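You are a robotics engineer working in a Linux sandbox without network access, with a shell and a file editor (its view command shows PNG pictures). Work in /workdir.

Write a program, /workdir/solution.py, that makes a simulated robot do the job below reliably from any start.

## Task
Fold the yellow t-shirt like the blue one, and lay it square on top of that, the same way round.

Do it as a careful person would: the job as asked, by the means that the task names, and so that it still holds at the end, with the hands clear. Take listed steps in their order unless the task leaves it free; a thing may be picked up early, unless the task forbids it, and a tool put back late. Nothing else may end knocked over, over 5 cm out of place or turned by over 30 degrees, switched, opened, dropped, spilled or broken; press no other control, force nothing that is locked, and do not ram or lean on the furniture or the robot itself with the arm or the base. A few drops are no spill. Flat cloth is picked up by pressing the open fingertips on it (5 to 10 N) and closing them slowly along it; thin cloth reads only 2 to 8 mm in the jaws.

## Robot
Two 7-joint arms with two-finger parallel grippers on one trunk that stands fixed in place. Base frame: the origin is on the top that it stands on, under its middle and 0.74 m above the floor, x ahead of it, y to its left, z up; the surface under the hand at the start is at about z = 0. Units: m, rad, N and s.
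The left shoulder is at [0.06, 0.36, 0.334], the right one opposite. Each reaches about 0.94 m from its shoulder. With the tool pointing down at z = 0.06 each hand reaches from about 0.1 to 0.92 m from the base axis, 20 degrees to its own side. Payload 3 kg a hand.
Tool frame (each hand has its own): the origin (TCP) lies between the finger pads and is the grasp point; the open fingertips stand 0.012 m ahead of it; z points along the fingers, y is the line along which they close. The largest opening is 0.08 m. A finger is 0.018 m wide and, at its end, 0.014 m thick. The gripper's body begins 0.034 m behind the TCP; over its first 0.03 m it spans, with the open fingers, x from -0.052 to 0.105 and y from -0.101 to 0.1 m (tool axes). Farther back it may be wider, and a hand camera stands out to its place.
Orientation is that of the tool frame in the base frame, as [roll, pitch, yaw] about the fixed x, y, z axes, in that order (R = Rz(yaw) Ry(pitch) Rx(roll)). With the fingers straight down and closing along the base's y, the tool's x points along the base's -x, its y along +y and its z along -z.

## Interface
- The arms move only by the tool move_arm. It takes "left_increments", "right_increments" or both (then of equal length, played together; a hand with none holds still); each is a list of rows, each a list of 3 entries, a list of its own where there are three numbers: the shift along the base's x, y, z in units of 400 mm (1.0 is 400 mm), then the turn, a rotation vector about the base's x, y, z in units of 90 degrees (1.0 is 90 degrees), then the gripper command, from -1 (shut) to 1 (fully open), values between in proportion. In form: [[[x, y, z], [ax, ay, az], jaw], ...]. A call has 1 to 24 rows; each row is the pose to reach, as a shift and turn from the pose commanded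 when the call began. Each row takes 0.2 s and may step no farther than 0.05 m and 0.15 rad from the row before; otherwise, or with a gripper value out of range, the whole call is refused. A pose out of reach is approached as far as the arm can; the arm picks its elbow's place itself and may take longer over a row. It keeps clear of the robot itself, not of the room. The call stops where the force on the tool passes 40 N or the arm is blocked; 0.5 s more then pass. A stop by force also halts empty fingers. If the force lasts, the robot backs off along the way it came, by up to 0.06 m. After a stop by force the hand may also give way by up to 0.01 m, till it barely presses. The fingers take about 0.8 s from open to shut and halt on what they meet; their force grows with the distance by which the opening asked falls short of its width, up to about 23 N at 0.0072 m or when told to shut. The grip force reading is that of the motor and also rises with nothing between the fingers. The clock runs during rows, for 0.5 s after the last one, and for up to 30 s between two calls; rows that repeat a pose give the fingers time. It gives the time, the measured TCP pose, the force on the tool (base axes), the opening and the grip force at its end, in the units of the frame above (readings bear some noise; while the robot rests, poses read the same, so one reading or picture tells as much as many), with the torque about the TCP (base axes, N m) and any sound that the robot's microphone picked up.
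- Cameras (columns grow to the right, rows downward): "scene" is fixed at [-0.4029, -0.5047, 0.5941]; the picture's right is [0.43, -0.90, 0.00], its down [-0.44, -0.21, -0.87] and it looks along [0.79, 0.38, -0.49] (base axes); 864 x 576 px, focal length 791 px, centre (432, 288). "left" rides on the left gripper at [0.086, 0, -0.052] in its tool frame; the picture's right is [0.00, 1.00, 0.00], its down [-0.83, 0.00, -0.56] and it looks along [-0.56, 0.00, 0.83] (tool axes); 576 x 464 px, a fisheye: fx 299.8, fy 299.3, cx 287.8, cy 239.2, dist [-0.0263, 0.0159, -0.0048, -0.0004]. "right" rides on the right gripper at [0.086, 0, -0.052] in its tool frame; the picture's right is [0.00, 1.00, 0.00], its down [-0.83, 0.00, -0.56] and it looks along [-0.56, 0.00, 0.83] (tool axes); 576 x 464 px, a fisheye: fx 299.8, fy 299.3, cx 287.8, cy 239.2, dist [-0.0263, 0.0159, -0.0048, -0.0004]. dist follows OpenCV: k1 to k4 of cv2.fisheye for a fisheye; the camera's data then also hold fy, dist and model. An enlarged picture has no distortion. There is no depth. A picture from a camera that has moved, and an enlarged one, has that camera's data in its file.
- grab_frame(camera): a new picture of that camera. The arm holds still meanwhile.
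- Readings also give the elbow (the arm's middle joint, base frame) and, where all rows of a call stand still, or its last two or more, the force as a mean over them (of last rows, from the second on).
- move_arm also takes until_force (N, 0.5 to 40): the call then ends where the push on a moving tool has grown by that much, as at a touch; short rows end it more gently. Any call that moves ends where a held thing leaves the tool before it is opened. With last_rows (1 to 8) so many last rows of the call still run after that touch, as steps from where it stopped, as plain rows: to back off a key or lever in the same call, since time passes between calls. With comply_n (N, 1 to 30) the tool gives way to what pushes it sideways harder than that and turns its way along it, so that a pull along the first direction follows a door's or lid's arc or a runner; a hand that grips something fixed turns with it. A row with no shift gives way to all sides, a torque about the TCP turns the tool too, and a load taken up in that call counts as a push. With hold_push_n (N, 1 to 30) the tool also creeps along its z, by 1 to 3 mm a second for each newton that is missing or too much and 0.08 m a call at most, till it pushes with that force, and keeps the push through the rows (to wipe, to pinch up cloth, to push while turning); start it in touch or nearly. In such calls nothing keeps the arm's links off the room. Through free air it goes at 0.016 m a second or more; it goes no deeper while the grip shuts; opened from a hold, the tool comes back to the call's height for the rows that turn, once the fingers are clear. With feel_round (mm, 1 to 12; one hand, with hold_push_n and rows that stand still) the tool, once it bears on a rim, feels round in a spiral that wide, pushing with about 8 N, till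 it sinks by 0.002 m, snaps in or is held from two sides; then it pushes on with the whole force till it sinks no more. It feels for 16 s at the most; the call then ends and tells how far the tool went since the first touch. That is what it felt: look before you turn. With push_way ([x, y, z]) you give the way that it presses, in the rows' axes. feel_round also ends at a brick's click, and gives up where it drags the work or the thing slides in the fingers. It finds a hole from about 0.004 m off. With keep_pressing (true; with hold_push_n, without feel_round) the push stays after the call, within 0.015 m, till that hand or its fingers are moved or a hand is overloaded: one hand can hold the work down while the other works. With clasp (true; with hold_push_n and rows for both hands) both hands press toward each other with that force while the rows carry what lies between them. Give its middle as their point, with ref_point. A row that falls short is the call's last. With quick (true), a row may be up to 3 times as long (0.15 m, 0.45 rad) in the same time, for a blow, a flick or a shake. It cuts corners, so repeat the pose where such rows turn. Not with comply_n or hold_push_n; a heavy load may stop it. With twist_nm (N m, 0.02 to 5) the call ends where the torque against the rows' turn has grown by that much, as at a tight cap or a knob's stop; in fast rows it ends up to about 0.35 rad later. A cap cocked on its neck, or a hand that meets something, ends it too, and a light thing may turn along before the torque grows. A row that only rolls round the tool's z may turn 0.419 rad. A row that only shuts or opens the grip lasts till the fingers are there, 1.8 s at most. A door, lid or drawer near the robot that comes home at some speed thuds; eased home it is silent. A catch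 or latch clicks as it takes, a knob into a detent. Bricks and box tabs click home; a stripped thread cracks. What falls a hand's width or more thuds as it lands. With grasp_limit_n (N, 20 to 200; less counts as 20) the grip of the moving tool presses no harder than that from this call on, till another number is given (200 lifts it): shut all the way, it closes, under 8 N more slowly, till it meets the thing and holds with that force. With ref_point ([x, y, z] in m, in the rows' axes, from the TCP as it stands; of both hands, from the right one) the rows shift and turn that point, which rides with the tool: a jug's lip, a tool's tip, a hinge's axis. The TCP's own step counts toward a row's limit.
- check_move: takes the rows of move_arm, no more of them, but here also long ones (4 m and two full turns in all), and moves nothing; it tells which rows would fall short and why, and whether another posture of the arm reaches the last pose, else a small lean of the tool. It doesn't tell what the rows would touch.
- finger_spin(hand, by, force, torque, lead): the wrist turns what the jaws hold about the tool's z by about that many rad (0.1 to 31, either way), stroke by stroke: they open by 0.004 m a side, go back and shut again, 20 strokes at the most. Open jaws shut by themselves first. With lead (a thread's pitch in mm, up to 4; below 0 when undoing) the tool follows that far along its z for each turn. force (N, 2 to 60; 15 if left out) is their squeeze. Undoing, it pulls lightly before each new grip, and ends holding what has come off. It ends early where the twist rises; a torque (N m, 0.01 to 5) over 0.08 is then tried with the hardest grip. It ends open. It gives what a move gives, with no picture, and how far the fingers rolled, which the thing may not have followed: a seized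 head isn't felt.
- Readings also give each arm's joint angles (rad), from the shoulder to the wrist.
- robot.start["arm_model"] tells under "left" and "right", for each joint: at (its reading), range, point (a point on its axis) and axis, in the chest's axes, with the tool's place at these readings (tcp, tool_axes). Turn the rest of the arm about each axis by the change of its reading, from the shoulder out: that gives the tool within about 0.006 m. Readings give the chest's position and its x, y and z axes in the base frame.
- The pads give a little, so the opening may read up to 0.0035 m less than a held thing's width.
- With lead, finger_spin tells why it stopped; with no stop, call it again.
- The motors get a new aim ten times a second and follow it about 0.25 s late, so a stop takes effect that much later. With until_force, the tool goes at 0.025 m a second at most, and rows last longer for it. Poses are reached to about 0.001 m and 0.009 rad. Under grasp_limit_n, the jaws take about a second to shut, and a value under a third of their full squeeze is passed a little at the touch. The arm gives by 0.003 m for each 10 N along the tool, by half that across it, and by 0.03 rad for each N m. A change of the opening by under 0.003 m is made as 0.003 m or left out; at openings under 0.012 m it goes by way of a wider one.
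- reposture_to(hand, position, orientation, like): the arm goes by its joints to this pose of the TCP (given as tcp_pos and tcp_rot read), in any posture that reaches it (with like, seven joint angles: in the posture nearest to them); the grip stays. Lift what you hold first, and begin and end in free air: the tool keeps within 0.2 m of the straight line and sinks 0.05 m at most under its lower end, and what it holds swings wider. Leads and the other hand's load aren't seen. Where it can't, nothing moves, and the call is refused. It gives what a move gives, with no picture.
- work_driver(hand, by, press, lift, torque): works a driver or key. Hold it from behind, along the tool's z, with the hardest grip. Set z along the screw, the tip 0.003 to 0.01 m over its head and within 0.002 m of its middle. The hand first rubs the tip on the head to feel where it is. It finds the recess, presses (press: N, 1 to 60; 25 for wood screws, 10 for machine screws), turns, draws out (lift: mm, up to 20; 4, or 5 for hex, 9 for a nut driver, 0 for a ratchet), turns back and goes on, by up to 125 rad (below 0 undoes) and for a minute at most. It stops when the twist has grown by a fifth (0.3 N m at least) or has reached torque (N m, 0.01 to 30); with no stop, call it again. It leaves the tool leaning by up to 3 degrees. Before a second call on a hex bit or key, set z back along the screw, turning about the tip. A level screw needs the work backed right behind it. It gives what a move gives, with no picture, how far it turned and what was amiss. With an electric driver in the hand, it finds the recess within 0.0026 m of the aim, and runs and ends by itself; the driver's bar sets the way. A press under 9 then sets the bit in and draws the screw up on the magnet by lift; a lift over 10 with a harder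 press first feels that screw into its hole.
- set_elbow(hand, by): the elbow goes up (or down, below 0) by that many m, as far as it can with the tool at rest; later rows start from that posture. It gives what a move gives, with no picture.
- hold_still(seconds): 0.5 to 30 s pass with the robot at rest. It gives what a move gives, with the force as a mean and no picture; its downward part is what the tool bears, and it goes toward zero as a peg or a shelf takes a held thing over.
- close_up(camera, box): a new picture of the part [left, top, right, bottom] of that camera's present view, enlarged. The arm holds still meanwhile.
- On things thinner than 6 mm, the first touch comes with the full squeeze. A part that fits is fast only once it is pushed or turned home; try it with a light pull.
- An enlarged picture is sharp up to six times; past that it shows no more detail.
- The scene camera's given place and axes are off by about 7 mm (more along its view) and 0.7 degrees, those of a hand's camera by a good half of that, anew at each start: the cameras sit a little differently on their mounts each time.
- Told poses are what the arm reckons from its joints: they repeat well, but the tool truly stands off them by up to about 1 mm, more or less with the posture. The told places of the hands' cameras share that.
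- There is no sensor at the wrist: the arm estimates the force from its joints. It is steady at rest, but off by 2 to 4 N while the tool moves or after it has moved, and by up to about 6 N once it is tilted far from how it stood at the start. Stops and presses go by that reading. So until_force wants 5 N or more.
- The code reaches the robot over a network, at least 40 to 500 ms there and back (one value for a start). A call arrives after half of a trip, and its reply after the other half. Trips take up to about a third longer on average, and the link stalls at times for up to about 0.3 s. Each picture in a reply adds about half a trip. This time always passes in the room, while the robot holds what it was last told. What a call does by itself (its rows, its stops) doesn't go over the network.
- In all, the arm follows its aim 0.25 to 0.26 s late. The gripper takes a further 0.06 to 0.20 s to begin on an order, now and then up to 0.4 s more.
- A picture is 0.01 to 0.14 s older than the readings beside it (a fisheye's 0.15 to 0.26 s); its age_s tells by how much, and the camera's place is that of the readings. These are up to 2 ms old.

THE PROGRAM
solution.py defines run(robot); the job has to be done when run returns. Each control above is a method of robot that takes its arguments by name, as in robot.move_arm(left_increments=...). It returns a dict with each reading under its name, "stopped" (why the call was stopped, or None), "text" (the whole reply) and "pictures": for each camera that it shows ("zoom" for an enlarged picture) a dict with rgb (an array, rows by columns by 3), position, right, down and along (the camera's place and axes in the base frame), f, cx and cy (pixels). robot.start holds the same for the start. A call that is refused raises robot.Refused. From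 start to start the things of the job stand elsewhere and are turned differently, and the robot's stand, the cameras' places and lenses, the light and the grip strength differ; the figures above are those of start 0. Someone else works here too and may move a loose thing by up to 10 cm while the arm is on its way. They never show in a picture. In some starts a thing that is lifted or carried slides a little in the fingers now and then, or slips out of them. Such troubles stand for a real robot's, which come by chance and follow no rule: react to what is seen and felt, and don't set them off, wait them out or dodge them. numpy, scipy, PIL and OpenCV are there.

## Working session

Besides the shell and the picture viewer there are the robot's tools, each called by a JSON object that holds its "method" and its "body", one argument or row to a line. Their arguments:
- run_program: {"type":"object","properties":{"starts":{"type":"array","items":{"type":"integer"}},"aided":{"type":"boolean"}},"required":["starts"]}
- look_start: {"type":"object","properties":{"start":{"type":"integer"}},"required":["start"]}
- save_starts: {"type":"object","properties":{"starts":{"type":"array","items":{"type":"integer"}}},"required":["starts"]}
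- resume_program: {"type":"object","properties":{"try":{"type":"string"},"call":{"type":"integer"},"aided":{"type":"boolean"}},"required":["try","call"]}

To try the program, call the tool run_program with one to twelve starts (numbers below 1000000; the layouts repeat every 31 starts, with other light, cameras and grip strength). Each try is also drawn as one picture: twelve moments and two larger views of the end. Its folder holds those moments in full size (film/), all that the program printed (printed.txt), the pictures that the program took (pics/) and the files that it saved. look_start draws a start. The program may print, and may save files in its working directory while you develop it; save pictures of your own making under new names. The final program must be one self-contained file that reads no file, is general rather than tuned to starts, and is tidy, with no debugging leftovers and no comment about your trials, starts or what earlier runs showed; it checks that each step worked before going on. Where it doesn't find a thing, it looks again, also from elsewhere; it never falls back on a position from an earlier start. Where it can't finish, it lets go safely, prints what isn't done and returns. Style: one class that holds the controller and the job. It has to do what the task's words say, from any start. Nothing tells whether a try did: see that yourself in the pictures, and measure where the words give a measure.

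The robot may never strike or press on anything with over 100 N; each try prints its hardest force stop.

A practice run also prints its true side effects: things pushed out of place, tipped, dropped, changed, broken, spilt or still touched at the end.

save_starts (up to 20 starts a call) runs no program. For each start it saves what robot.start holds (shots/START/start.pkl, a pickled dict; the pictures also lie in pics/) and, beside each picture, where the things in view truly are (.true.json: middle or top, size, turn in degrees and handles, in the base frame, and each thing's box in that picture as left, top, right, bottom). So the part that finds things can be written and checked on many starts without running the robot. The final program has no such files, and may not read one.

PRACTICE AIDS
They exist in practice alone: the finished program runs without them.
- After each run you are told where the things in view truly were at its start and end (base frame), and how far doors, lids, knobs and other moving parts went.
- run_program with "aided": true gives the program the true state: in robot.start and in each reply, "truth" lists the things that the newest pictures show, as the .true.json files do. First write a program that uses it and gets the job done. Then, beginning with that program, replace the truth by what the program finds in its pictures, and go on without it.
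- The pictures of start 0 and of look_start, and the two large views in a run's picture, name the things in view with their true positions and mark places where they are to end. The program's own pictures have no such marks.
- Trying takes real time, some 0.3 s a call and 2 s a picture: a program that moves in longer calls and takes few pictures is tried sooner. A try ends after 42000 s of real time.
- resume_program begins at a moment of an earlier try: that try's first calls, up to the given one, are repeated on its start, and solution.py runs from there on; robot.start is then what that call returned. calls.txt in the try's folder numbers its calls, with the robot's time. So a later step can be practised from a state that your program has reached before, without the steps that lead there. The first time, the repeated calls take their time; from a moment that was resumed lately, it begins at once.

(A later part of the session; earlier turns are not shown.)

```bash
cd /workdir && cat src/30_cloth.py
```

```text
    # ------------------------------------------------------------ hands at work

    def at(self, hand, place, height, yaw=None, tilt=0.0, opening=None):
        """A pose for a hand; yaw and opening stay as they are unless given."""
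        now = self.pose[hand]
        return np.array([*place[:2], height, now[3] if yaw is None else yaw, tilt, 0.0,
                         now[6] if opening is None else opening])

    def go(self, route, stiffness, step=0.045):
        """Plan and follow a route whose poses have the same stiffness for both hands."""
        self.follow(self.clear([(route, stiffness)]), step)

    def clear(self, options, detour=False, easy=1.2):
        """The planned form of the first easy one of some routes, or else of the easiest."""
        least, best = np.inf, None
        for route, stiffness in options:
            cost, eased = self.plan(route, {h: stiffness for h in route}, detour)
            if cost < least:
                least, best = cost, eased
            if least < easy * len(route) ** 2:
                break
        if best is None:
            raise NoWay("no clear way for the arms")
        return best

    def reach(self, hand, place, least=0.33):
        """How awkward a place on the table is for a hand: 0 where it is neither too near nor too far."""
        radius = np.linalg.norm(np.asarray(place) - self.shoulder(hand), axis=-1)
        crowding = 0.24 - np.linalg.norm(np.asarray(place) - self.shoulder(OTHER[hand]), axis=-1)
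        return np.maximum(0, np.maximum.reduce([least - radius, radius - 0.77, crowding]))

    def between(self, hand, first, last):
        """A pose halfway between two, turned much like the lower one, that keeps away from the hand's shoulder."""
        pose = (first + last) / 2
        pose[3] += 0.35 * (last[3] - first[3]) * np.sign(first[2] - last[2])
        arm = pose[:2] - self.shoulder(hand)
        pose[:2] += unit(arm) * max(0, 0.4 - np.linalg.norm(arm))
        return pose

    def park(self, over=None):
        """Raise both hands to look down, each at its half of the table or one of them at a place; gives that hand."""
        low, high = self.walls[2:] + [0.16, -0.16]
        places, near = {h: (0.38, 0.34 * SIDE[h]) for h in HANDS}, None
        if over is not None:
            near = HANDS[int(over[1] < np.clip(0, low + 0.42, high - 0.42))]
            places[near] = (np.clip(over[0] + 0.03, 0.36, 0.42), np.clip(over[1], low, high))
            places[OTHER[near]] = (0.38, -SIDE[near] * max(0.34, 0.42 - SIDE[near] * over[1]))
        route = {}
        for h, pose in self.pose.items():
            risen = np.r_[pose[:2], max(pose[2], min(pose[2] + 0.05, 0.14)), pose[3:]]
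            end = self.at(h, places[h], 0.52, yaw=0.0, tilt=0.35, opening=0.08)
            if np.abs(end - pose).max() > 0.025:
                route[h] = [risen, self.between(h, risen, end), end]
        stiffness = [HOLDING, LOOSE, AIMING]
        options = [(route, stiffness)]
        if len(route) == 2:
            options += [({h: poses[:1] * 2 + poses[1:] if h == late else poses + poses[-1:] for h, poses in route.items()},
                         [HOLDING, LOOSE, LOOSE, AIMING]) for late in HANDS]
        if route:
            self.follow(self.clear(options))
        for h in HANDS:
            if abs(self.state[h + "_joint angles"][2]) > 0.5:
                self.straighten(h, self.pose[h])
        return near

    def straighten(self, hand, pose):
        """Go to a pose by the joints, with the elbow upright."""
        turn = heading(pose[:2] - self.shoulder(hand)) * -SIDE[hand]
        orientation = Rotation.from_matrix(tool_axes(pose[3:6])).as_euler("xyz")
        try:
            self.read(self.robot.reposture_to(hand=hand, position=pose[:3].tolist(), orientation=orientation.tolist(),
                                              like=[turn, -0.4, 0, 2.0, 0, 2.0, turn]))
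        except self.robot.Refused:
            pass

    def approach(self, options, sliding=False, easy=1.2):
        """The route for the best of some options, each of them the hands' grips and ways onward (x, y, z, turn)."""
        routes = []
        for grips, ways in options:
            route = {}
            for h, grip in grips.items():
                yaw = heading(grip.out) + np.pi / 2
                route[h] = [np.array([*grip.place, height, yaw, 0.0, grip.roll, grip.gap])
                            for height in (max(grip.level, PILE_TOP) + 0.05, grip.level + TIP + 0.004)]
                route[h] += [self.at(h, row, row[2], yaw + row[3], opening=grip.gap * sliding) for row in ways.get(h, ())]
            routes.append((route, [LOOSE, HOLDING, PINCHING] + [PINCHING if sliding else HOLDING] * (len(route[h]) - 2)))
        try:
            return self.clear(routes, True, easy)
        except NoWay:
            if any(self.holds(h) for h in HANDS):
                raise
            self.park()
            return self.clear(routes, True, easy)

    def press(self, route, push=7.0):
        """Go down an approach, and lower the open fingertips till they bear on the cloth or skim the bare table."""
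        self.follow({h: poses[:2] for h, poses in route.items()})
        idle = {h: self.state[h + "_ft_force"][2] for h in route}
        shares = np.linspace(0, 1, 7)[1:, None]
        goals = {h: poses[2] + [0, 0, 0.002, 0, 0, 0, 0] for h, poses in route.items()}
        lowest = {h: TIP + 0.0015 + np.abs(goal[4:6]) @ [0.009, goal[6] / 2 + 0.01] for h, goal in goals.items()}
        touched = self.send({h: self.pose[h] + shares * (goals[h] - self.pose[h]) for h in route}, until_force=8)["stopped"]
        if max(self.pose[h][2] - goals[h][2] for h in route) > 0.016:
            raise Trouble("something stands under a hand")
        drops = {h: 0.001 if touched else 0.0048 for h in route}
        for _ in range(7):
            rows = {h: self.pose[h] - np.outer([0.6, 1.0], min(drop, self.pose[h][2] - lowest[h]) * np.eye(7)[2])
                    for h, drop in drops.items()}
            stopped = self.send(rows)["stopped"]
            pushes = {h: self.state[h + "_ft_force"][2] - idle[h] for h in route}
            self.trace("press", z=np.array([self.pose[h][2] for h in route]) * 1000, push=np.array(list(pushes.values())))
            drops = {h: np.clip((push - now) * 0.0004, -0.003, 0.003) for h, now in pushes.items()
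                     if now > 1.7 * push or now < 0.6 * push and self.pose[h][2] > lowest[h] + 0.0002}
            if stopped or not drops:
                return

    def either_hand(self, grip, way):
        """The options for one hand's work, the hand that reaches better first."""
        places = np.vstack([grip.place, way[:, :2]])
        hands = sorted(HANDS, key=lambda h: self.reach(h, places).max() + self.reach(h, grip.place, 0.42) - 0.02 * SIDE[h] * places[:, 1].mean())
        return [({h: grip}, {h: way}) for h in hands]

    def take(self, *options, easy=1.2):
        """Pinch the cloth as in the best of the options; gives the poses of the ways onward."""
        route = self.approach(options, easy=easy)
        grips = next(grips for grips, _ in options if grips.keys() == route.keys()
                     and all(np.allclose(grips[h].place, route[h][1, :2]) for h in grips))
        self.press(route)
        rows, steps = {}, int(max(grip.gap for grip in grips.values()) / 0.009)
        for h, grip in grips.items():
            rows[h] = np.tile(self.pose[h], (steps + 2, 1))
            rows[h][:, 6] = np.r_[np.linspace(grip.gap, 0.0125, steps + 1)[1:], 0, 0]
            shares = np.minimum(1 - rows[h][:, 6] / grip.gap, 0.85)
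            rows[h][:, :2] -= np.outer(shares * (grip.gap / 2 if grip.anchored else 0.003), grip.out)
        if self.send(rows)["stopped"]:
            self.release(grips, 0.0)
        self.trace("pinched")
        if not all(self.holds(h) for h in grips):
            raise Trouble("a pinch came up empty")
        return {h: poses[3:] for h, poses in route.items()}

    def slide(self, box, goal, level, push):
        """Set a hand's open fingertips on the folded shirt, and slide and turn it from where it lies to a goal."""
        turn, options = wrap(goal.heading - box.heading), []
        for h, shift in product(HANDS, (0.0, 0.025, 0.05, -0.03)):
            offset = shift * unit((box.middle + goal.middle) / 2 - self.shoulder(h))
            way = np.array([(*(box.middle + share * (goal.middle - box.middle) + axes_of((share - 0.5) * turn) @ offset),
                             level + TIP + 0.002, share * turn) for share in np.linspace(0, 1, 4)])
            arm = min(way[:, :2] - self.shoulder(h), key=np.linalg.norm)
            grip = Grip(way[0, :2], along(heading(arm) + (np.pi - turn) / 2), 0.08, level)
            options.append((self.reach(h, way[:, :2]).max() + 0.3 * abs(shift), {h: grip}, {h: way[1:]}))
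        route = self.approach([option[1:] for option in sorted(options, key=lambda option: option[0])[:5]], sliding=True)
        self.press(route, push)
        for h, poses in route.items():
            poses[:, 2] = self.pose[h][2]
            self.follow({h: poses[3:]}, 0.022)
        self.trace("state")
        self.shirt_at = goal.middle

    def holds(self, hand):
        return self.opening[hand] == 0 and 0.0008 < self.state[hand + "_width"] < 0.025

    def release(self, hands, opening=0.04):
        self.send({h: np.r_[self.pose[h][:6], opening][None] for h in hands})

    @staticmethod
    def and_off(way):
        """A way with one more row, 4 cm on and 3 cm up, for the hand to leave by."""
        way = np.array(way)
        return np.vstack([way, way[-1] + [*(0.04 * unit(way[-1, :2] - way[-3, :2])), 0.03, 0]])

    def put(self, route, step=0.025):
        """Follow a route, and open the jaws on its last leg, so that the pinched edge falls forward."""
        self.follow({h: poses[:-1] for h, poses in route.items()}, step)
        shares = np.tile([0, 0, 0.1, 0.45, 0.8, 1.0], (7, 1)).T
        shares[:, 2] **= 3
        rows = {h: self.pose[h] + shares * np.clip(poses[-1] - poses[-2], -0.15, 0.15) for h, poses in route.items()}
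        self.send({h: np.column_stack([poses[:, :6], np.full(len(poses), 0.025)]) for h, poses in rows.items()})

    def let_go(self):
        """Bring whatever hangs from the hands down to the table, and open them."""
        high = sorted((h for h in HANDS if self.holds(h) and self.pose[h][2] > 0.1), key=lambda h: abs(self.pose[h][1]))
        for h in HANDS:
            if self.opening[h] < 0.02 and h not in high[:1]:
                self.release([h])
        for h in high[:1]:
            spot = self.free_spot()
            try:
                self.go({h: [self.at(h, spot, max(self.pose[h][2], 0.3)), self.at(h, spot - [0.04, 0], 0.08)]}, [LOOSE] * 2)
            except Trouble:
                pass
            self.shirt_at = self.pose[h][:2]
            self.release([h])

    def free_spot(self):
        """A free place on the table that both hands reach well."""
        spots = np.column_stack([np.full(41, 0.38), np.linspace(-0.2, 0.2, 41)])
        return spots[np.argmax(np.minimum(self.room_at(spots), 0.15) - 0.2 * np.abs(spots[:, 1]))]

    def stretch(self, limit):
        """Draw the hands apart, to a limit or till the cloth is taut; gives their distance without the stretch."""
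        hand = min(HANDS, key=lambda h: abs(self.pose[h][1]))
        apart = self.pose[hand][:3] - self.pose[OTHER[hand]][:3]
        way = np.r_[limit * unit(apart) - apart, 0, 0, 0, 0]
        self.send({hand: self.pose[hand] + np.outer(np.linspace(0, 1, 7)[1:], way)}, until_force=5)
        self.trace("state", span=np.linalg.norm(self.pose["left"][:3] - self.pose["right"][:3]))
        if not all(self.holds(h) for h in HANDS):
            raise Mess("the shirt slipped from the fingers")
        return 0.93 * np.linalg.norm(self.pose["left"][:3] - self.pose["right"][:3])

    @staticmethod
    def placed(middles, angles, point):
        """A point, given as ahead and to the left, of each of many things that lie at those places and headings."""
        ahead = along(angles).T
        return middles + point[0] * ahead + point[1] * left_of(ahead)

    def find_spot(self, span, trail, cloth, wanted):
        """Where to lay cloth held by two hands: their middle and the heading in which it trails away from them.

        cloth lists its points as distance outward and to the left, and how far each may lie past the table's edge;
        both hands should reach one of the points wanted."""
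        x, y, angle = (g.ravel() for g in np.meshgrid(np.arange(0.15, 0.4, 0.01), np.arange(-0.6, 0.6, 0.01),
                                                      np.arange(-0.3, 0.31, 0.05)))
        middles = np.column_stack([x, y])
        cost = 0.04 * angle ** 2 + 0.01 * np.abs(y) - 0.1 * np.minimum(x, 0.3)
        cost += 0.4 * np.min([sum(self.reach(h, self.placed(middles, angle, point)) for h in HANDS) for point in wanted], 0)
        far, right, left = self.table
        for *point, overhang in cloth:
            points = self.placed(middles, angle, point)
            cost += np.maximum(0, 0.035 - self.room_at(points))
            cost += np.maximum(0, points[:, 0] - min(far + overhang, self.walls[1] - 0.05))
        for h in HANDS:
            end, start = (self.placed(middles, angle, (outward, SIDE[h] * span / 2)) for outward in (0.02, trail))
            near, wide = (np.linalg.norm(points - self.shoulder(h), axis=1) for points in (end, start))
            cost += 0.3 * self.reach(h, end) + np.maximum(0, 0.25 - near) + 0.5 * np.maximum(0, wide - 0.74)
            cost += np.maximum(0, start[:, 0] - self.walls[1] + 0.06)
            cost += 2 * np.maximum(0, np.maximum(end[:, 1] - left, right - end[:, 1]) + 0.09)
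        best = np.argmin(cost)
        self.trace("spot", x=x[best], y=y[best], angle=angle[best], cost=cost[best])
        return Spot(middles[best], angle[best])

    def laying(self, spot, span, depth, turn):
        """The hands' way, as rows of x, y, z, turn, that hangs cloth free and trails it onto the table at a spot."""
        way = {}
        for h in HANDS:
            end = spot.middle + axes_of(spot.heading) @ [0, SIDE[h] * span / 2]
            first = min(depth + 0.04, (self.walls[1] - 0.06 - end[0]) / np.cos(spot.heading))
            stations = [(first - 0.02, depth + 0.07), (first, depth + 0.015), (0.85 * first, 0.8 * depth), (0.05, 0.04),
                        (0.02, 0.022)]
            way[h] = [(*(end + outward * along(spot.heading)), height, turn) for outward, height in stations]
        return way

    def lay(self, spot, span, depth):
        """Lay down what the two hands hold, and let go."""
        turn = wrap(spot.heading + np.pi / 2 - heading(self.pose["left"][:2] - self.pose["right"][:2]))
        way = self.laying(spot, span, depth, turn)
        route = {h: [self.at(h, row, row[2], self.pose[h][3] + row[3]) for row in way[h]] for h in HANDS}
        route = self.clear([(route, [stiffness] * 5) for stiffness in (HOLDING, LOOSE)])
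        self.follow({h: poses[:1] for h, poses in route.items()}, 0.04)
        self.trace("hanging")
        self.follow({h: poses[1:] for h, poses in route.items()}, 0.03)
        self.release(route)
```

```bash
cd /workdir && cat src/20_sight.py src/25_shirt.py; cat dev/build.sh dev/e12.py dev/devbase.py dev/dryall.sh
```

```text
    # ------------------------------------------------------------------ seeing

    def photo(self, hand):
        return self.robot.grab_frame(camera=hand)["pictures"][hand]

    @staticmethod
    def sample(picture, points):
        """The picture's colours at a sheet of points in the base frame; black where it does not show them."""
        x, y, z = ((points - picture["position"]) @ np.array(picture[axis]) for axis in ("right", "down", "along"))
        radius = np.hypot(x, y) + 1e-9
        angle = np.minimum(np.arctan2(radius, z), 1.5)
        if picture.get("model") == "fisheye":
            bent = angle * np.polyval(np.r_[picture["dist"][::-1], 1], angle ** 2) + 9 * (angle > 1.0)
        else:
            bent = np.tan(angle)
        u = picture["cx"] - 0.5 + picture["f"] * bent * x / radius
        v = picture["cy"] - 0.5 + picture.get("fy", picture["f"]) * bent * y / radius
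        return cv2.remap(picture["rgb"], u.astype(np.float32), v.astype(np.float32), cv2.INTER_LINEAR)

    def top_view(self, picture, height):
        """The picture as a map of the level plane at that height."""
        return self.sample(picture, np.dstack([MAP, np.full(MAP.shape[:2], height)]))

    @staticmethod
    def tints(image):
        """Redness, yellowness and brightness, as logarithms so that shade does not change the first two."""
        red, green, blue = np.moveaxis(np.log(cv2.GaussianBlur(image.astype(np.float32), (0, 0), 0.7) + 4), 2, 0)
        return red - green, green - blue, green

    @staticmethod
    def largest(mask):
        """The largest patch of a mask, without its holes."""
        labels, count = ndimage.label(ndimage.binary_opening(mask, iterations=1))
        if not count:
            return labels > 0
        return ndimage.binary_fill_holes(labels == 1 + np.argmax(np.bincount(labels.ravel())[1:]))

    def yellow(self, image):
        redness, yellowness, _ = self.tints(image)
        core = self.largest((yellowness > 0.72) & (redness < 0.5))
        if core.sum() < 100:
            return core & False
        return self.largest((yellowness > np.median(yellowness[core]) - 0.33) & (redness < 0.55)
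                            & ndimage.binary_dilation(core, iterations=10))

    def blue(self, image):
        redness, yellowness, _ = self.tints(image)
        return self.largest((redness < -0.15) & (yellowness < -0.02) & (redness + yellowness < -0.35))

    def map_table(self, pictures):
        """Find the table's edges, the walls beyond them and the room left between the things on it."""
        view = np.where(MAP[..., 1:] > 0, *(self.top_view(pictures[h], 0.0) for h in HANDS))
        redness, _, brightness = self.tints(view)
        x, y = MAP[:, 0, 0], MAP[0, :, 1]
        shirt = ndimage.binary_dilation(self.yellow(view), iterations=5)
        for h in HANDS:
            half = SIDE[h] * y > 0
            redness[:, half] -= np.median(redness[np.ix_((x > 0.15) & (x < 0.45), half & (np.abs(y) < 0.45))])
        wood = (np.abs(ndimage.uniform_filter(redness, 5)) < 0.085) & (brightness > 2.5)
        top = wood | shirt | ndimage.binary_dilation(self.blue(view), iterations=12)

        def edge(places, share, start):
            beyond = places[(places > start) & (share < 0.4)]
            return beyond.min() if beyond.size else places.max()

        far = edge(x, top[:, np.abs(y) < 0.45].mean(1), 0.3)
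        across = top[(x > 0.15) & (x < far - 0.02)].mean(0)
        left, right = edge(y, across, 0.4), -edge(-y, across, 0.4)
        self.table = np.array([far, right, left])
        front = 1.0 if self.floor_shows(pictures, far) else far
        self.walls = np.array([min(far - 0.725, -0.2), front, right - 0.02, left + 0.02])
        inside = (x < far - 0.01)[:, None] & (y > right + 0.01) & (y < left - 0.01)
        things = ndimage.binary_opening(inside & ~wood & ~shirt, iterations=4)
        self.room = ndimage.distance_transform_edt(~things & (self.beyond(self.pile, MAP) > 0)) * CELL

    def room_at(self, points):
        """How far points on the table are from the nearest thing."""
        cells = np.moveaxis((np.atleast_2d(points) - MAP[0, 0]) / CELL, -1, 0)
        return ndimage.map_coordinates(self.room, cells, order=0, mode="nearest")

    def floor_shows(self, pictures, far):
        """Whether both cameras see the same floor beyond the table's far edge, so that no wall stands there."""
        eye = np.mean([pictures[h]["position"] for h in HANDS], 0)
        start = eye[0] + (far + 0.015 - eye[0]) * (eye[2] - FLOOR) / eye[2]
        floor = np.stack(np.meshgrid(start + np.arange(0, 0.26, 0.004), np.arange(-0.6, 0.6, 0.004), FLOOR,
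                                     indexing="ij"), 3)[:, :, 0]
        grains = []
        for h in HANDS:
            brightness = self.tints(self.sample(pictures[h], floor))[2]
            grains.append(np.clip(brightness - cv2.GaussianBlur(brightness, (0, 0), 4), -0.05, 0.05))
        match = cv2.matchTemplate(grains[0], grains[1][8:-8, 8:-8], cv2.TM_CCOEFF_NORMED).max()
        self.trace("floor", match=match)
        return match > 0.22

    def find_pile(self, picture):
        """The blue shirt, whose collar end is the one with seams; None unless all of it shows."""
        view = self.top_view(picture, PILE_TOP)
        mask = ndimage.binary_opening(self.blue(view), iterations=5)
        if mask.sum() * CELL ** 2 < 0.028:
            return None
        _, sides, angle = cv2.minAreaRect(MAP[mask].astype(np.float32))
        box = self.fit_box(mask, np.radians(angle + 90 * (sides[1] > sides[0])))
        brightness = self.tints(view)[2]
        lines = np.maximum(cv2.GaussianBlur(brightness, (0, 0), 3) - cv2.GaussianBlur(brightness, (0, 0), 1), 0)
        ahead, aside = np.moveaxis((MAP - box.middle) @ axes_of(box.heading), 2, 0)
        ends = [np.mean(lines[(np.abs(way * ahead - box.length / 2 + 0.05) < 0.025) & (np.abs(aside) < 0.045)] ** 2)
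                for way in (1, -1)]
        self.trace("pile", ends=np.sqrt(ends))
        return box._replace(heading=wrap(box.heading + np.pi * (ends[1] > ends[0])))

    # ----------------------------------------------------------- reading shapes

    @staticmethod
    def outline(mask):
        """The points round a patch, in order and about 4 mm apart."""
        contour = max(cv2.findContours(mask.astype(np.uint8), cv2.RETR_EXTERNAL, cv2.CHAIN_APPROX_NONE)[0], key=len)
        return MAP[contour[::2, 0, 1], contour[::2, 0, 0]]

    @staticmethod
    def tip_of(mask, way):
        """The point of a patch that lies farthest along a way, and the way in which the patch points there."""
        points = MAP[mask]
        tip = points[np.argmax(points @ way)]
        return tip, unit(tip - points[np.linalg.norm(points - tip, axis=1) < 0.05].mean(0))

    @staticmethod
    def end_of(points, way):
        """Where two lines just inside a patch's sides, the left one first, leave its end that lies along a way."""
        axes = axes_of(heading(way))
        depth, side = (points @ axes).T
        lines = np.percentile(side[np.abs(depth - np.percentile(depth, 99.5) + 0.055) < 0.015], [99, 1]) + [-0.02, 0.02]
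        return np.array([axes @ [depth[np.abs(side - line) < 0.006].max(), line] for line in lines])

    @staticmethod
    def distances(points, corners):
        """From each point to the nearest side of a polygon."""
        sides = np.roll(corners, -1, 0) - corners
        offsets = points[:, None] - corners
        share = np.clip((offsets * sides).sum(2) / ((sides * sides).sum(1) + 1e-12), 0, 1)
        return np.linalg.norm(offsets - share[..., None] * sides, axis=2).min(1)

    @staticmethod
    def far_sleeve(far_pit, swing, sleeve):
        """The outline, as depth and side, from the far armpit round the sleeve and along the collar."""
        shoulder, armpit = SHOULDER_SEAM + [0, far_pit - ARMPIT[1]], np.array([ARMPIT[0], far_pit])
        cuff = [root + sleeve * axes_of(swing) @ edge for root, edge in zip((armpit, shoulder), SLEEVE_EDGES)]
        return [armpit, *cuff, shoulder, *COLLAR]

    def fit_outline(self, mask, outline, guesses, leeway):
        """The outline(*shape), lying across in front of the robot with its neck either way, that best matches a patch.

        Each guess is a usual shape and how far it lies turned."""
        rim, leeway = self.outline(mask)[::2], np.array(leeway)
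        outside = ndimage.distance_transform_edt(~mask) * CELL
        model = outline(*guesses[0][0])
        counts = np.ceil(np.linalg.norm(np.roll(model, -1, 0) - model, axis=1) / 0.03).astype(int)

        def frame(angle, side):
            return axes_of(angle).T * [[1], [side]]

        def placed(values, side):
            corners = values[:2] + outline(*values[3:]) @ frame(values[2], side)
            return corners, self.spread(np.vstack([corners, corners[:1]]), counts)

        def misses(values, side, usual):
            corners, marks = placed(values, side)
            back = ndimage.map_coordinates(outside, ((marks - MAP[0, 0]) / CELL).T, order=1, mode="nearest")
            strain = (values[3:] - usual) / leeway
            return np.r_[self.distances(rim, corners), back, 0.005 * strain * (1 + strain ** 2)]

        fits = []
        for (usual, slant), side, turn, shift in product(guesses, (1, -1), (-0.25, 0.0, 0.25), (0.0, 0.02)):
            start = np.r_[0, 0, turn - side * (np.pi / 2 + slant), usual]
            start[:2] = rim.mean(0) - placed(start, side)[1].mean(0) + [shift, 0]
            fits.append((least_squares(misses, start, args=(side, usual), loss="soft_l1", f_scale=0.003, max_nfev=15,
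                                       x_scale=np.r_[0.02, 0.02, 0.1, leeway]), side))
        fit, side = min(fits, key=lambda f: f[0].cost)
        self.trace("fits", costs=np.array([1e3 * min(f.cost for f, s in fits if s == k) for k in (1, -1)]))
        return Lie(fit.x[:2], frame(fit.x[2], side), fit.x[3:], placed(fit.x, side)[0],
                   np.sqrt(np.sum(fit.fun ** 2) / len(rim)))

    def fit_slanting(self, mask):
        """The shirt lying doubled along the line from its far hem corner to its near cuff or shoulder."""
        def outline(hem_depth, hem_side, end_depth, end_side, swing, sleeve, flap_turn, flap):
            hem, end = np.array([hem_depth, hem_side]), np.array([end_depth, end_side])
            other_hem = hem + flap * along(2 * heading(end - hem) + np.pi / 2 + flap_turn)
            return np.array([hem, *self.far_sleeve(ARMPIT[1], swing, sleeve),
                             (0.036, max(0.75 * end_side, -SHOULDER_SEAM[1])), end, hem, other_hem, end])

        guesses = [((LENGTH - 0.01, ARMPIT[1], *end, 0.0, 1.0, 0.0, 0.28), slant)
                   for end, slant in (((0.1, -0.23), 0.87), ((0.03, -0.14), 0.65))]
        return self.fit_outline(mask, outline, guesses, (0.02, 0.025, 0.03, 0.035, 0.2, 0.12, 0.15, 0.02))

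    def fit_flat(self, mask):
        """The shirt lying flat with its near side folded in."""
        def outline(near_top, near_hem, far_pit, far_hem, near_length, far_length, swing, sleeve):
            shoulder = np.interp(near_top, (COLLAR[0, 1], SHOULDER_SEAM[1]), (COLLAR[0, 0], SHOULDER_SEAM[0]))
            return np.array([(near_length, -near_hem), (far_length, far_hem), *self.far_sleeve(far_pit, swing, sleeve),
                             (shoulder, -near_top)])

        return self.fit_outline(mask, outline, [((0.095, 0.095, ARMPIT[1], ARMPIT[1], LENGTH, LENGTH, 0.0, 0.9), 0.0)],
                                (0.03, 0.05, 0.015, 0.045, 0.03, 0.03, 0.25, 0.5))

    def neckline(self, picture, collar, frame, height, arc=(-1.25, 1.25)):
        """How clearly the deep front neckline shows at a collar whose depth and side run along frame's rows."""
        grid = np.stack(np.meshgrid(np.arange(-0.03, 0.13, 0.001), np.arange(-0.1, 0.1, 0.001), indexing="ij"), 2)
        image = self.sample(picture, np.dstack([collar + grid @ frame, np.full(grid.shape[:2], height)]))
        brightness = np.log(image.astype(np.float32).mean(2) + 4)
        dd, dn, nn = (ndimage.gaussian_filter(brightness, 2.0, order) for order in ((2, 0), (1, 1), (0, 2)))
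        shifts = np.stack(np.meshgrid(np.arange(-20, 21), np.arange(-20, 21)), 2).reshape(-1, 1, 2)
        angles = np.linspace(*arc, 40)
        scores = []
        for deep, wide in NECKLINE:
            line = np.column_stack([0.012 + (deep - 0.012) * np.cos(angles), wide * np.sin(angles)])
            d, n = (normal := np.array([wide * np.cos(angles), (deep - 0.012) * np.sin(angles)])) / np.hypot(*normal)
            cells = tuple(np.moveaxis(np.round((line - grid[0, 0]) / 0.001).astype(int) + shifts, 2, 0))
            scores.append(np.clip(d * d * dd[cells] + 2 * d * n * dn[cells] + n * n * nn[cells], -0.004, 0.004).mean(1))
        score = np.mean(scores, 0) / 0.004
        return score.max(), shifts[np.argmax(score), 0] * 0.001

    def fit_box(self, mask, collar):
        """The rectangle that best matches a folded shirt whose collar end has about that heading."""
        rim = self.outline(mask)
        angle = np.radians(cv2.minAreaRect(rim.astype(np.float32))[2])
        angle = collar + (angle - collar + np.pi / 4) % (np.pi / 2) - np.pi / 4
        spans = np.ptp(np.percentile(MAP[mask] @ axes_of(angle), [2, 98], axis=0), axis=0)
        fit = least_squares(lambda v: self.beyond(Box(v[:2], *v[2:]), rim), np.r_[MAP[mask].mean(0), angle, spans],
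                            loss="soft_l1", f_scale=0.003, x_scale=[1, 1, 10, 1, 1])
        return Box(fit.x[:2], *fit.x[2:])

    @staticmethod
    def beyond(box, points):
        """How far points lie outside a rectangle; below zero inside."""
        return (np.abs((points - box.middle) @ axes_of(box.heading)) - [box.length / 2, box.width / 2]).max(-1)

    @staticmethod
    def rim_of(box):
        """The corners and the sides' middles of a rectangle, in order."""
        shares = np.array([[1, 1], [0, 1], [-1, 1], [-1, 0], [-1, -1], [0, -1], [1, -1], [1, 0]]) / 2
        return box.middle + shares * [box.length, box.width] @ axes_of(box.heading).T
#!/bin/sh
# build.sh [experiment.py]: core for offline tests, and solution.py
cd /workdir; cat src/[0-9]*.py > tmp/core.py
[ -n "$1" ] && cat tmp/core.py dev/devbase.py "$1" > solution.py && python -m py_compile solution.py
true


class Enough(Exception):
    pass


class Timed(Dev):
    def shake_out(self):
        if self.state['time'] > 230:
            raise Enough
        super().shake_out()


def run(robot):
    x = Timed(robot)
    try:
        x.work(3)
    except Enough:
        x.trace('enough')
    x.park()
    for h in HANDS:
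        x.photo(h)


import os, time, pickle


class Dev(ShirtFolder):
    def __init__(self, robot):
        self.t0 = time.time()
        self.S = int(os.getcwd().split('start')[-1].split('_')[0]) if 'start' in os.getcwd() else 0
        self.tee = None
        self.nshot = 0
        super().__init__(robot)
        for h in HANDS:
            if robot.start[h + '_width'] < 0.02:
                self.opening[h] = 0.0
        self.read(robot.start)

    def trace(self, *words, **things):
        np.set_printoptions(precision=3, suppress=True, linewidth=250)
        s = self.state
        view, pts, lines = things.pop('view', None), things.pop('points', ()), things.pop('lines', ())
        if view is not None:
            self.view = view
        if words[0] == 'look':
            self.photo(things.pop('hand'))
            return
        if words[0] == 'film':
            for c in HANDS + ('scene',):
                self.photo(c)
            words = ('state', 'film')
        if words[0] == 'view':
            self.shot_y = self.shirt_at[1]
            return
        if words[0] in ('tip', 'hem'):
            self.shot_y = pts[0][1]
        if words[0] in ('stages', 'folding'):
            self.late = True
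        if words[0] in ('spot', 'pile', 'floor', 'fits') and not getattr(self, 'verbose', False):
            return
        if view is not None or len(pts) or len(lines):
            self.shot(words[0], self.view, pts, lines)
        if words and words[0] in ('pinched', 'state', 'hanging'):
            words += tuple(f"{h[0]}:{self.pose[h][:6]} F{s[h+'_ft_force']} w={s[h+'_width']} q={np.round(s[h+'_joint angles'],1).tolist()}" for h in HANDS)
        with open('log.txt', 'a') as f:
            print(f"{s['time']:6.1f} {time.time()-self.t0:5.0f}", *words, *(f"{k}={np.round(v,3) if isinstance(v,(float,np.floating,np.ndarray)) else v}" for k, v in things.items()), file=f)

    def photo(self, hand):
        r = self.robot.grab_frame(camera=hand)
        self.state = dict(self.state, time=r.get('time', self.state['time']))
        for t in r.get('truth', []):
            if 'yellow' in t['name']:
                self.tee = t
                if t.get('own_corners') == getattr(self, 'last_corners', None):
                    continue
                self.last_corners = t.get('own_corners')
                c = np.array(t['own_corners']); a, b = c[1] - c[0], np.array(t['neck']) - c[0]
                self.trace(f'<{hand}>', 'cross', round(a[0] * b[1] - a[1] * b[0], 3), t.get('own_corners'), 'neck', t.get('neck'), 'open', t.get('lies_open'), 'top', t['top_z'], {k: v for k, v in t.items() if k not in ('name', 'centre', 'corners', 'top_z', 'own_corners', 'lies_open', 'neck', 'box')} or '')
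            elif 'folded' in t['name'] and getattr(self, 'late', False):
                self.trace('   ', t['name'], t['centre'], {k: v for k, v in t.items() if 'deg' in k or 'turn' in k or 'yaw' in k})
        return r['pictures'][hand]

    def send(self, rows, **options):
        r = super().send(rows, **options)
        if r['stopped']:
            self.trace('STOP', r['stopped'][:140])
        return r

    def ease(self, route, stiffness, rounds):
        r = super().ease(route, stiffness, rounds)
        if r[2] > 0.008 and rounds > 2:
            ch = {h: np.vstack([self.pose[h], p]) for h, p in r[0].items()}
            n = len(next(iter(ch.values()))) - 1
            f = self.faults({h: self.spread(c, np.full(n, 8))[None] for h, c in ch.items()})[0].reshape(n, 8, -1).max(1)
            names = [h[0] + '.' + k for h in HANDS if h in ch for k in 'joint lag wrist wall mast foot table self'.split()] + ['arms']
            self.trace('  faults', [(int(i), names[j], round(float(f[i, j]), 3)) for i, j in zip(*np.nonzero(f > 0.006))], {h: np.round(p[[0, -1], :6], 2).tolist() for h, p in r[0].items()})
        return r

    def shot(self, tag, view, pts=(), lines=()):
        im = np.ascontiguousarray(view[::-1, ::-1])
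        px = lambda p: (int(round((MAP[0, -1, 1] - p[1]) / CELL)), int(round((MAP[-1, 0, 0] - p[0]) / CELL)))
        for x in np.arange(0.1, 0.71, 0.1):
            for y in np.arange(-0.9, 0.91, 0.1):
                cv2.circle(im, px((x, y)), 1 if abs(y) > .01 else 2, (255, 255, 255), -1)
        for i, p in enumerate(pts):
            cv2.circle(im, px(p), 3, [(255, 0, 0), (0, 255, 0), (0, 0, 255), (255, 0, 255), (0, 255, 255)][i % 5], -1)
        for l in lines:
            cv2.polylines(im, [np.array([px(p) for p in l])], True, (0, 255, 255), 1)
        c = px((0, getattr(self, 'shot_y', -0.35)))[0]
        self.nshot += 1
        cv2.imwrite(f'v{self.nshot:02d}_{tag}.png', im[40:-10, max(c - 210, 0):c + 210, ::-1])
#!/bin/sh
# dryall.sh script STARTS...
cd /workdir; export OMP_NUM_THREADS=1 OPENBLAS_NUM_THREADS=1; s=$1; shift
echo ${@:-$(seq 0 30)} | tr ' ' '\n' | xargs -P 2 -n 1 python dev/$s.py 2>&1 | sort -n | grep -v '^ \?[0-9]*$'
```

```bash
cd /workdir && cat dev/dryall.py dev/dryearly.py dev/mock.py dev/lg.sh
```

```text
"""kinematic dry run of the late stages on every layout with synthetic masks"""
import sys, os, time; sys.path[:0]=['/workdir/dev','/workdir']
import numpy as np, cv2
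import solution as so; from mock import Mock
from solution import *
def poly(c):
    m=np.zeros(MAP.shape[:2],np.uint8); cv2.fillPoly(m,[np.round(((np.array(c)-MAP[0,0])/CELL)[:,::-1]).astype(np.int32)],1); return m>0
class S(Dev):
    def shot(s,*a,**k): pass
    def look(s,height=0):
        s.park(MAP[s.mask].mean(0)); s.shirt_at=MAP[s.mask].mean(0); s.view=None; return None,s.mask
    def end_shift(s,*a): return np.zeros(2)
    def neckline(s,*a): return 0.1,np.zeros(2)
    def slide(s,box,goal,level,push):
        super().slide(box,goal,level,push); s.mask=poly(s.rim_of(goal))
    def ease(s,route,st,rounds):
        r=super().ease(route,st,rounds)
        return r
    def follow(s,route,step=0.045):
        for p in route.values():
            low=p[p[:,2]<0.12]
            if len(low): s.tilt=max(getattr(s,'tilt',0),np.abs(low[:,4:6]).max())
        super().follow(route,step)
    def plan(s,*a,**k):
        s.cost,r=super().plan(*a,**k); return s.cost,r
    def clear(s,options,*a,**k):
        s.seen=[]
        try: r=super().clear(options,*a,**k)
        except NoWay: s.noway+=1; raise
        c,w=min(q for q in s.seen if q[1]<.02); s.note+=f' {c:.1f}'; s.worst=max(s.worst,w); s.top=max(getattr(s,'top',0),c); return r
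    def trace(s,*w,**k):
        if w[0]=='plan': s.seen.append((k['cost'],k['worst']))
        if w[0]=='film': return
        if w[0]=='folding': s.note+=f" off {np.linalg.norm(k['off']):.3f} end {np.round(k['end'],1).tolist()} c {[round(float(c),1) for c,_ in s.seen]}"
        if w[0]=='stages': s.note+=f" st{np.round(k['best'],2).tolist()}"
        k.pop('view',None); super().trace(*w,**k)
only=os.environ.get('ONLY','')
for n in map(int,sys.argv[1:]):
    d=f'/workdir/tmp/dry_start{n}'; os.makedirs(d,exist_ok=True); os.chdir(d)
    if os.path.exists('log.txt'): os.remove('log.txt')
    x=S(Mock(n)); x.noway=x.worst=0; x.note=''; x.survey()
    neck=int(os.environ.get('NECK',1)); (mid,ang)=x.side_spot(neck); line=f'{n:2d} spot {mid.round(2)} {ang:.2f}'
    out=along(ang); down=-neck*left_of(out); fr=np.array([down,out]); collar=mid-0.233*down+0.095*out
    flat=np.array([(0.425,-.095),(0.425,.15),*x.far_sleeve(.15,0,1),(0.028,-.095)])
    x.mask=poly(collar+flat@fr)&(MAP[...,0]<x.table[0]+.015)
    def step(name,f):
        global line
        x.noway=x.worst=x.tilt=x.top=0; x.note=''; t=time.time()
        if only and name not in only: return True
        try: f(); ok=''
        except Trouble as e: ok=' FAIL '+str(e)
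        line+=f" | {name}{x.note} cost {x.top:.1f} worst {x.worst*1e3:.0f} tilt {x.tilt:.2f} noway {x.noway} {time.time()-t:.0f}s{ok}" if (ok or x.noway or x.worst>.009 or x.tilt>.55 or name in ('half','stack')) else ''
        x.opening={h:.04 for h in HANDS}; x.read(x.robot.reply())
        return not ok
    step('side',x.fold_side)
    x.collar=heading(-down)
    x.mask=poly(collar+np.array([(0.42,-.09),(0.42,.09),(.028,.092),*COLLAR,(.028,-.095)])@fr)
    step('half',x.fold_in_half)
    x.mask=poly(x.rim_of(Box(x.shirt_at,x.collar,.215,.185))); line+=f' up={x.face_up} at {x.shirt_at.round(2)}'
    step('stack',x.stack)
    x.collar=x.collar if abs(wrap(x.collar-x.pile.heading))<1 else x.pile.heading+.3
    x.mask=poly(x.rim_of(Box(x.pile.middle+[.01,.01],x.collar,.215,.185)))
    def sq():
        box,_=x.inspect(PILE_TOP); t=wrap(x.pile.heading-box.heading); x.slide(box,x.pile._replace(heading=x.pile.heading+np.clip(t,-.2,.2)),.046,4.5); x.park()
    step('square',sq)
    print(line,flush=True)
"""kinematic dry run of the early stages with synthetic masks"""
import sys, os, time; sys.path[:0]=['/workdir/dev','/workdir']
import numpy as np, cv2
import solution as so; from mock import Mock
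from solution import *
def poly(c):
    m=np.zeros(MAP.shape[:2],np.uint8); cv2.fillPoly(m,[np.round(((np.array(c)-MAP[0,0])/CELL)[:,::-1]).astype(np.int32)],1); return m>0
class S(Dev):
    mask=None
    def shot(s,*a,**k): pass
    def look(s,height=0):
        if s.mask is None:
            s.park(); pictures={h:s.photo(h) for h in HANDS}
            m=s.yellow(np.where(MAP[..., 1:] > 0, *(s.top_view(pictures[h], 0.01) for h in HANDS)))
        else: m=s.mask
        s.park(MAP[m].mean(0)); s.shirt_at=MAP[m].mean(0); s.view=None; return None,m
    def hang_length(s,hand):
        s.nh=getattr(s,'nh',0)+1; s.fake=poly(s.free_spot()+np.array([[-.03,-.05*SIDE[hand]],[.03,0],[.05,.2*SIDE[hand]],[-.05,.2*SIDE[hand]]]))
        return [.33,.45,.47][min(s.nh-1,2)]
    def yellow(s,im):
        f=getattr(s,'fake',None); s.fake=None
        return f if f is not None else super().yellow(im)
    def stretch(s):
        try: super().stretch()
        except Trouble: pass
        return s.span
    def plan(s,*a,**k):
        s.cost,r=super().plan(*a,**k); return s.cost,r
    def clear(s,options,*a,**k):
        s.seen=[]
        try: r=super().clear(options,*a,**k)
        except NoWay: s.noway+=1; raise
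        c,w=min(q for q in s.seen if q[1]<.02); s.worst=max(s.worst,w); s.top=max(getattr(s,'top',0),c); return r
    def trace(s,*w,**k):
        if w[0]=='plan': s.seen.append((k['cost'],k['worst']))
        k.pop('view',None); super().trace(*w,**k)
    def lay(s,spot,span,depth):
        s.spot=spot; super().lay(spot,span,depth)
for n in map(int,sys.argv[1:]):
    d=f'/workdir/tmp/dry_start{n}'; os.makedirs(d,exist_ok=True); os.chdir(d)
    if os.path.exists('log.txt'): os.remove('log.txt')
    x=S(Mock(n)); x.view=None; line=f'{n:2d}'
    def step(name,f):
        global line
        x.noway=x.worst=x.top=0; t=time.time()
        try: f(); ok=''
        except Trouble as e: ok=' FAIL '+str(e)
        line+=f" | {name} cost {x.top:.1f} worst {x.worst*1e3:.0f} noway {x.noway} {time.time()-t:.0f}s{ok}"
        x.opening={h:.04 for h in HANDS}; x.read(x.robot.reply())
        return not ok
    x.span=.48
    if step('shake',x.shake_out):
      mid,ang,_=x.spot
      for side in (1,-1):
        c=np.array([(LENGTH,ARMPIT[1]), *x.far_sleeve(ARMPIT[1],0,1), SHOULDER_SEAM*[1,-1], (.12,-.21)])
        fr=axes_of(ang-side*(np.pi/2+.85)).T*[[1],[side]]
        c=c@fr; c+=mid-(c[0]+c[-1])/2
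        x.mask=poly(c)&(MAP[...,0]<x.table[0]+.015); x.span=.37; x.shirt_at=mid
        calls=[]
        def hoh(hand,from_corner): calls.append(1); raise Trouble('(flip)')
        x.hand_over_hand=hoh
        x.survey=lambda: x.park()
        step(f'open{side}',x.open_out)
    print(line,flush=True)
"""offline stand-in for the robot: kinematics only"""
import sys, pickle; sys.path.insert(0,'/workdir/dev')
import numpy as np, kin
from scipy.spatial.transform import Rotation as Rot
class Mock:
    class Refused(Exception): pass
    def __init__(s, start):
        s.n = start
        s.start = pickle.load(open(f'/workdir/shots/{start}/start.pkl','rb'))
        s.q = {h: np.array(s.start[h+'_joint angles'])[None] for h in ('left','right')}; s.t = 0; s.hist=[]
    def reply(s):
        r = dict(stopped=None, time=s.t, text='')
        for h, sd in (('left',1),('right',-1)):
            _,_,t,R = kin.fk(s.q[h], sd)
            r[h+'_tcp_pos']=t[0].tolist(); r[h+'_tcp_rot']=Rot.from_matrix(R[0]).as_euler('xyz').tolist(); r[h+'_joint angles']=s.q[h][0].tolist()
            r[h+'_width']=0.004; r[h+'_ft_force']=[0,0,max(0,(0.018-t[0][2])*3000)]; r[h+'_grip_force']=20
        return r
    def move_arm(s, **kw):
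        for h, sd in (('left',1),('right',-1)):
            rows = kw.get(h+'_increments')
            if not rows: continue
            _,_,t,R = kin.fk(s.q[h], sd); last=(np.zeros(3),Rot.identity())
            for sh, tu, j in rows:
                sh=np.array(sh)*.4; tu=Rot.from_rotvec(np.array(tu)*np.pi/2)
                assert np.linalg.norm(sh-last[0])<=(.15 if kw.get('quick') else .05) and (tu*last[1].inv()).magnitude()<=(.45 if kw.get('quick') else .15), 'step'
                last=(sh,tu)
                p=t[0]+sh
                if kw.get('until_force'): p[2]=max(p[2],0.014)
                s.q[h]=kin.ik(s.q[h],sd,p,tu.as_matrix()@R[0])
            n=len(rows)
        s.t += .2*n+.7
        return s.reply()
    def reposture_to(s, hand, position, orientation, like):
        s.q[hand]=kin.ik(np.array(like,float), 1 if hand=='left' else -1, np.array(position), Rot.from_euler('xyz',orientation).as_matrix(), it=20); s.t+=2
        return s.reply()
    def hold_still(s, seconds): s.t+=seconds; return s.reply()
    def grab_frame(s, camera):
        import glob, vis
        d = glob.glob(f'/workdir/runs/00[567]_start{s.n}/pics/')[0]
        p = vis.load(d + {'left': '002_left.png', 'right': '003_right.png', 'scene': '000_scene.png'}[camera])
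        return dict(pictures={camera: p}, time=s.t, truth=s.truth)
    def close_up(s, camera, box):
        r = s.grab_frame(camera); r['pictures']['zoom'] = r['pictures'][camera]; return r
    truth = [dict(name='yellow', own_corners=[[.25,-.6,0],[.48,-.55,0],[.48,-.2,0],[.1,-.3,0]], neck=[.3,-.18,0], top_z=0.01)]
#!/bin/sh
# lg.sh RUN START... : short log
r=$1; shift
for s in "$@"; do echo "=== $s"; grep -v " plan \| press \|faults\|pinched\|hanging\|<left>\|<right>\|folded .* t-shirt" /workdir/runs/${r}_start$s/log.txt | sed 's/ l:\[.*q=\[[^]]*\]//' | cut -c1-${W:-200} | grep -v "^ *[0-9.]* *[0-9]* \(tip\|grips\|fold\|state\)$"; done
```

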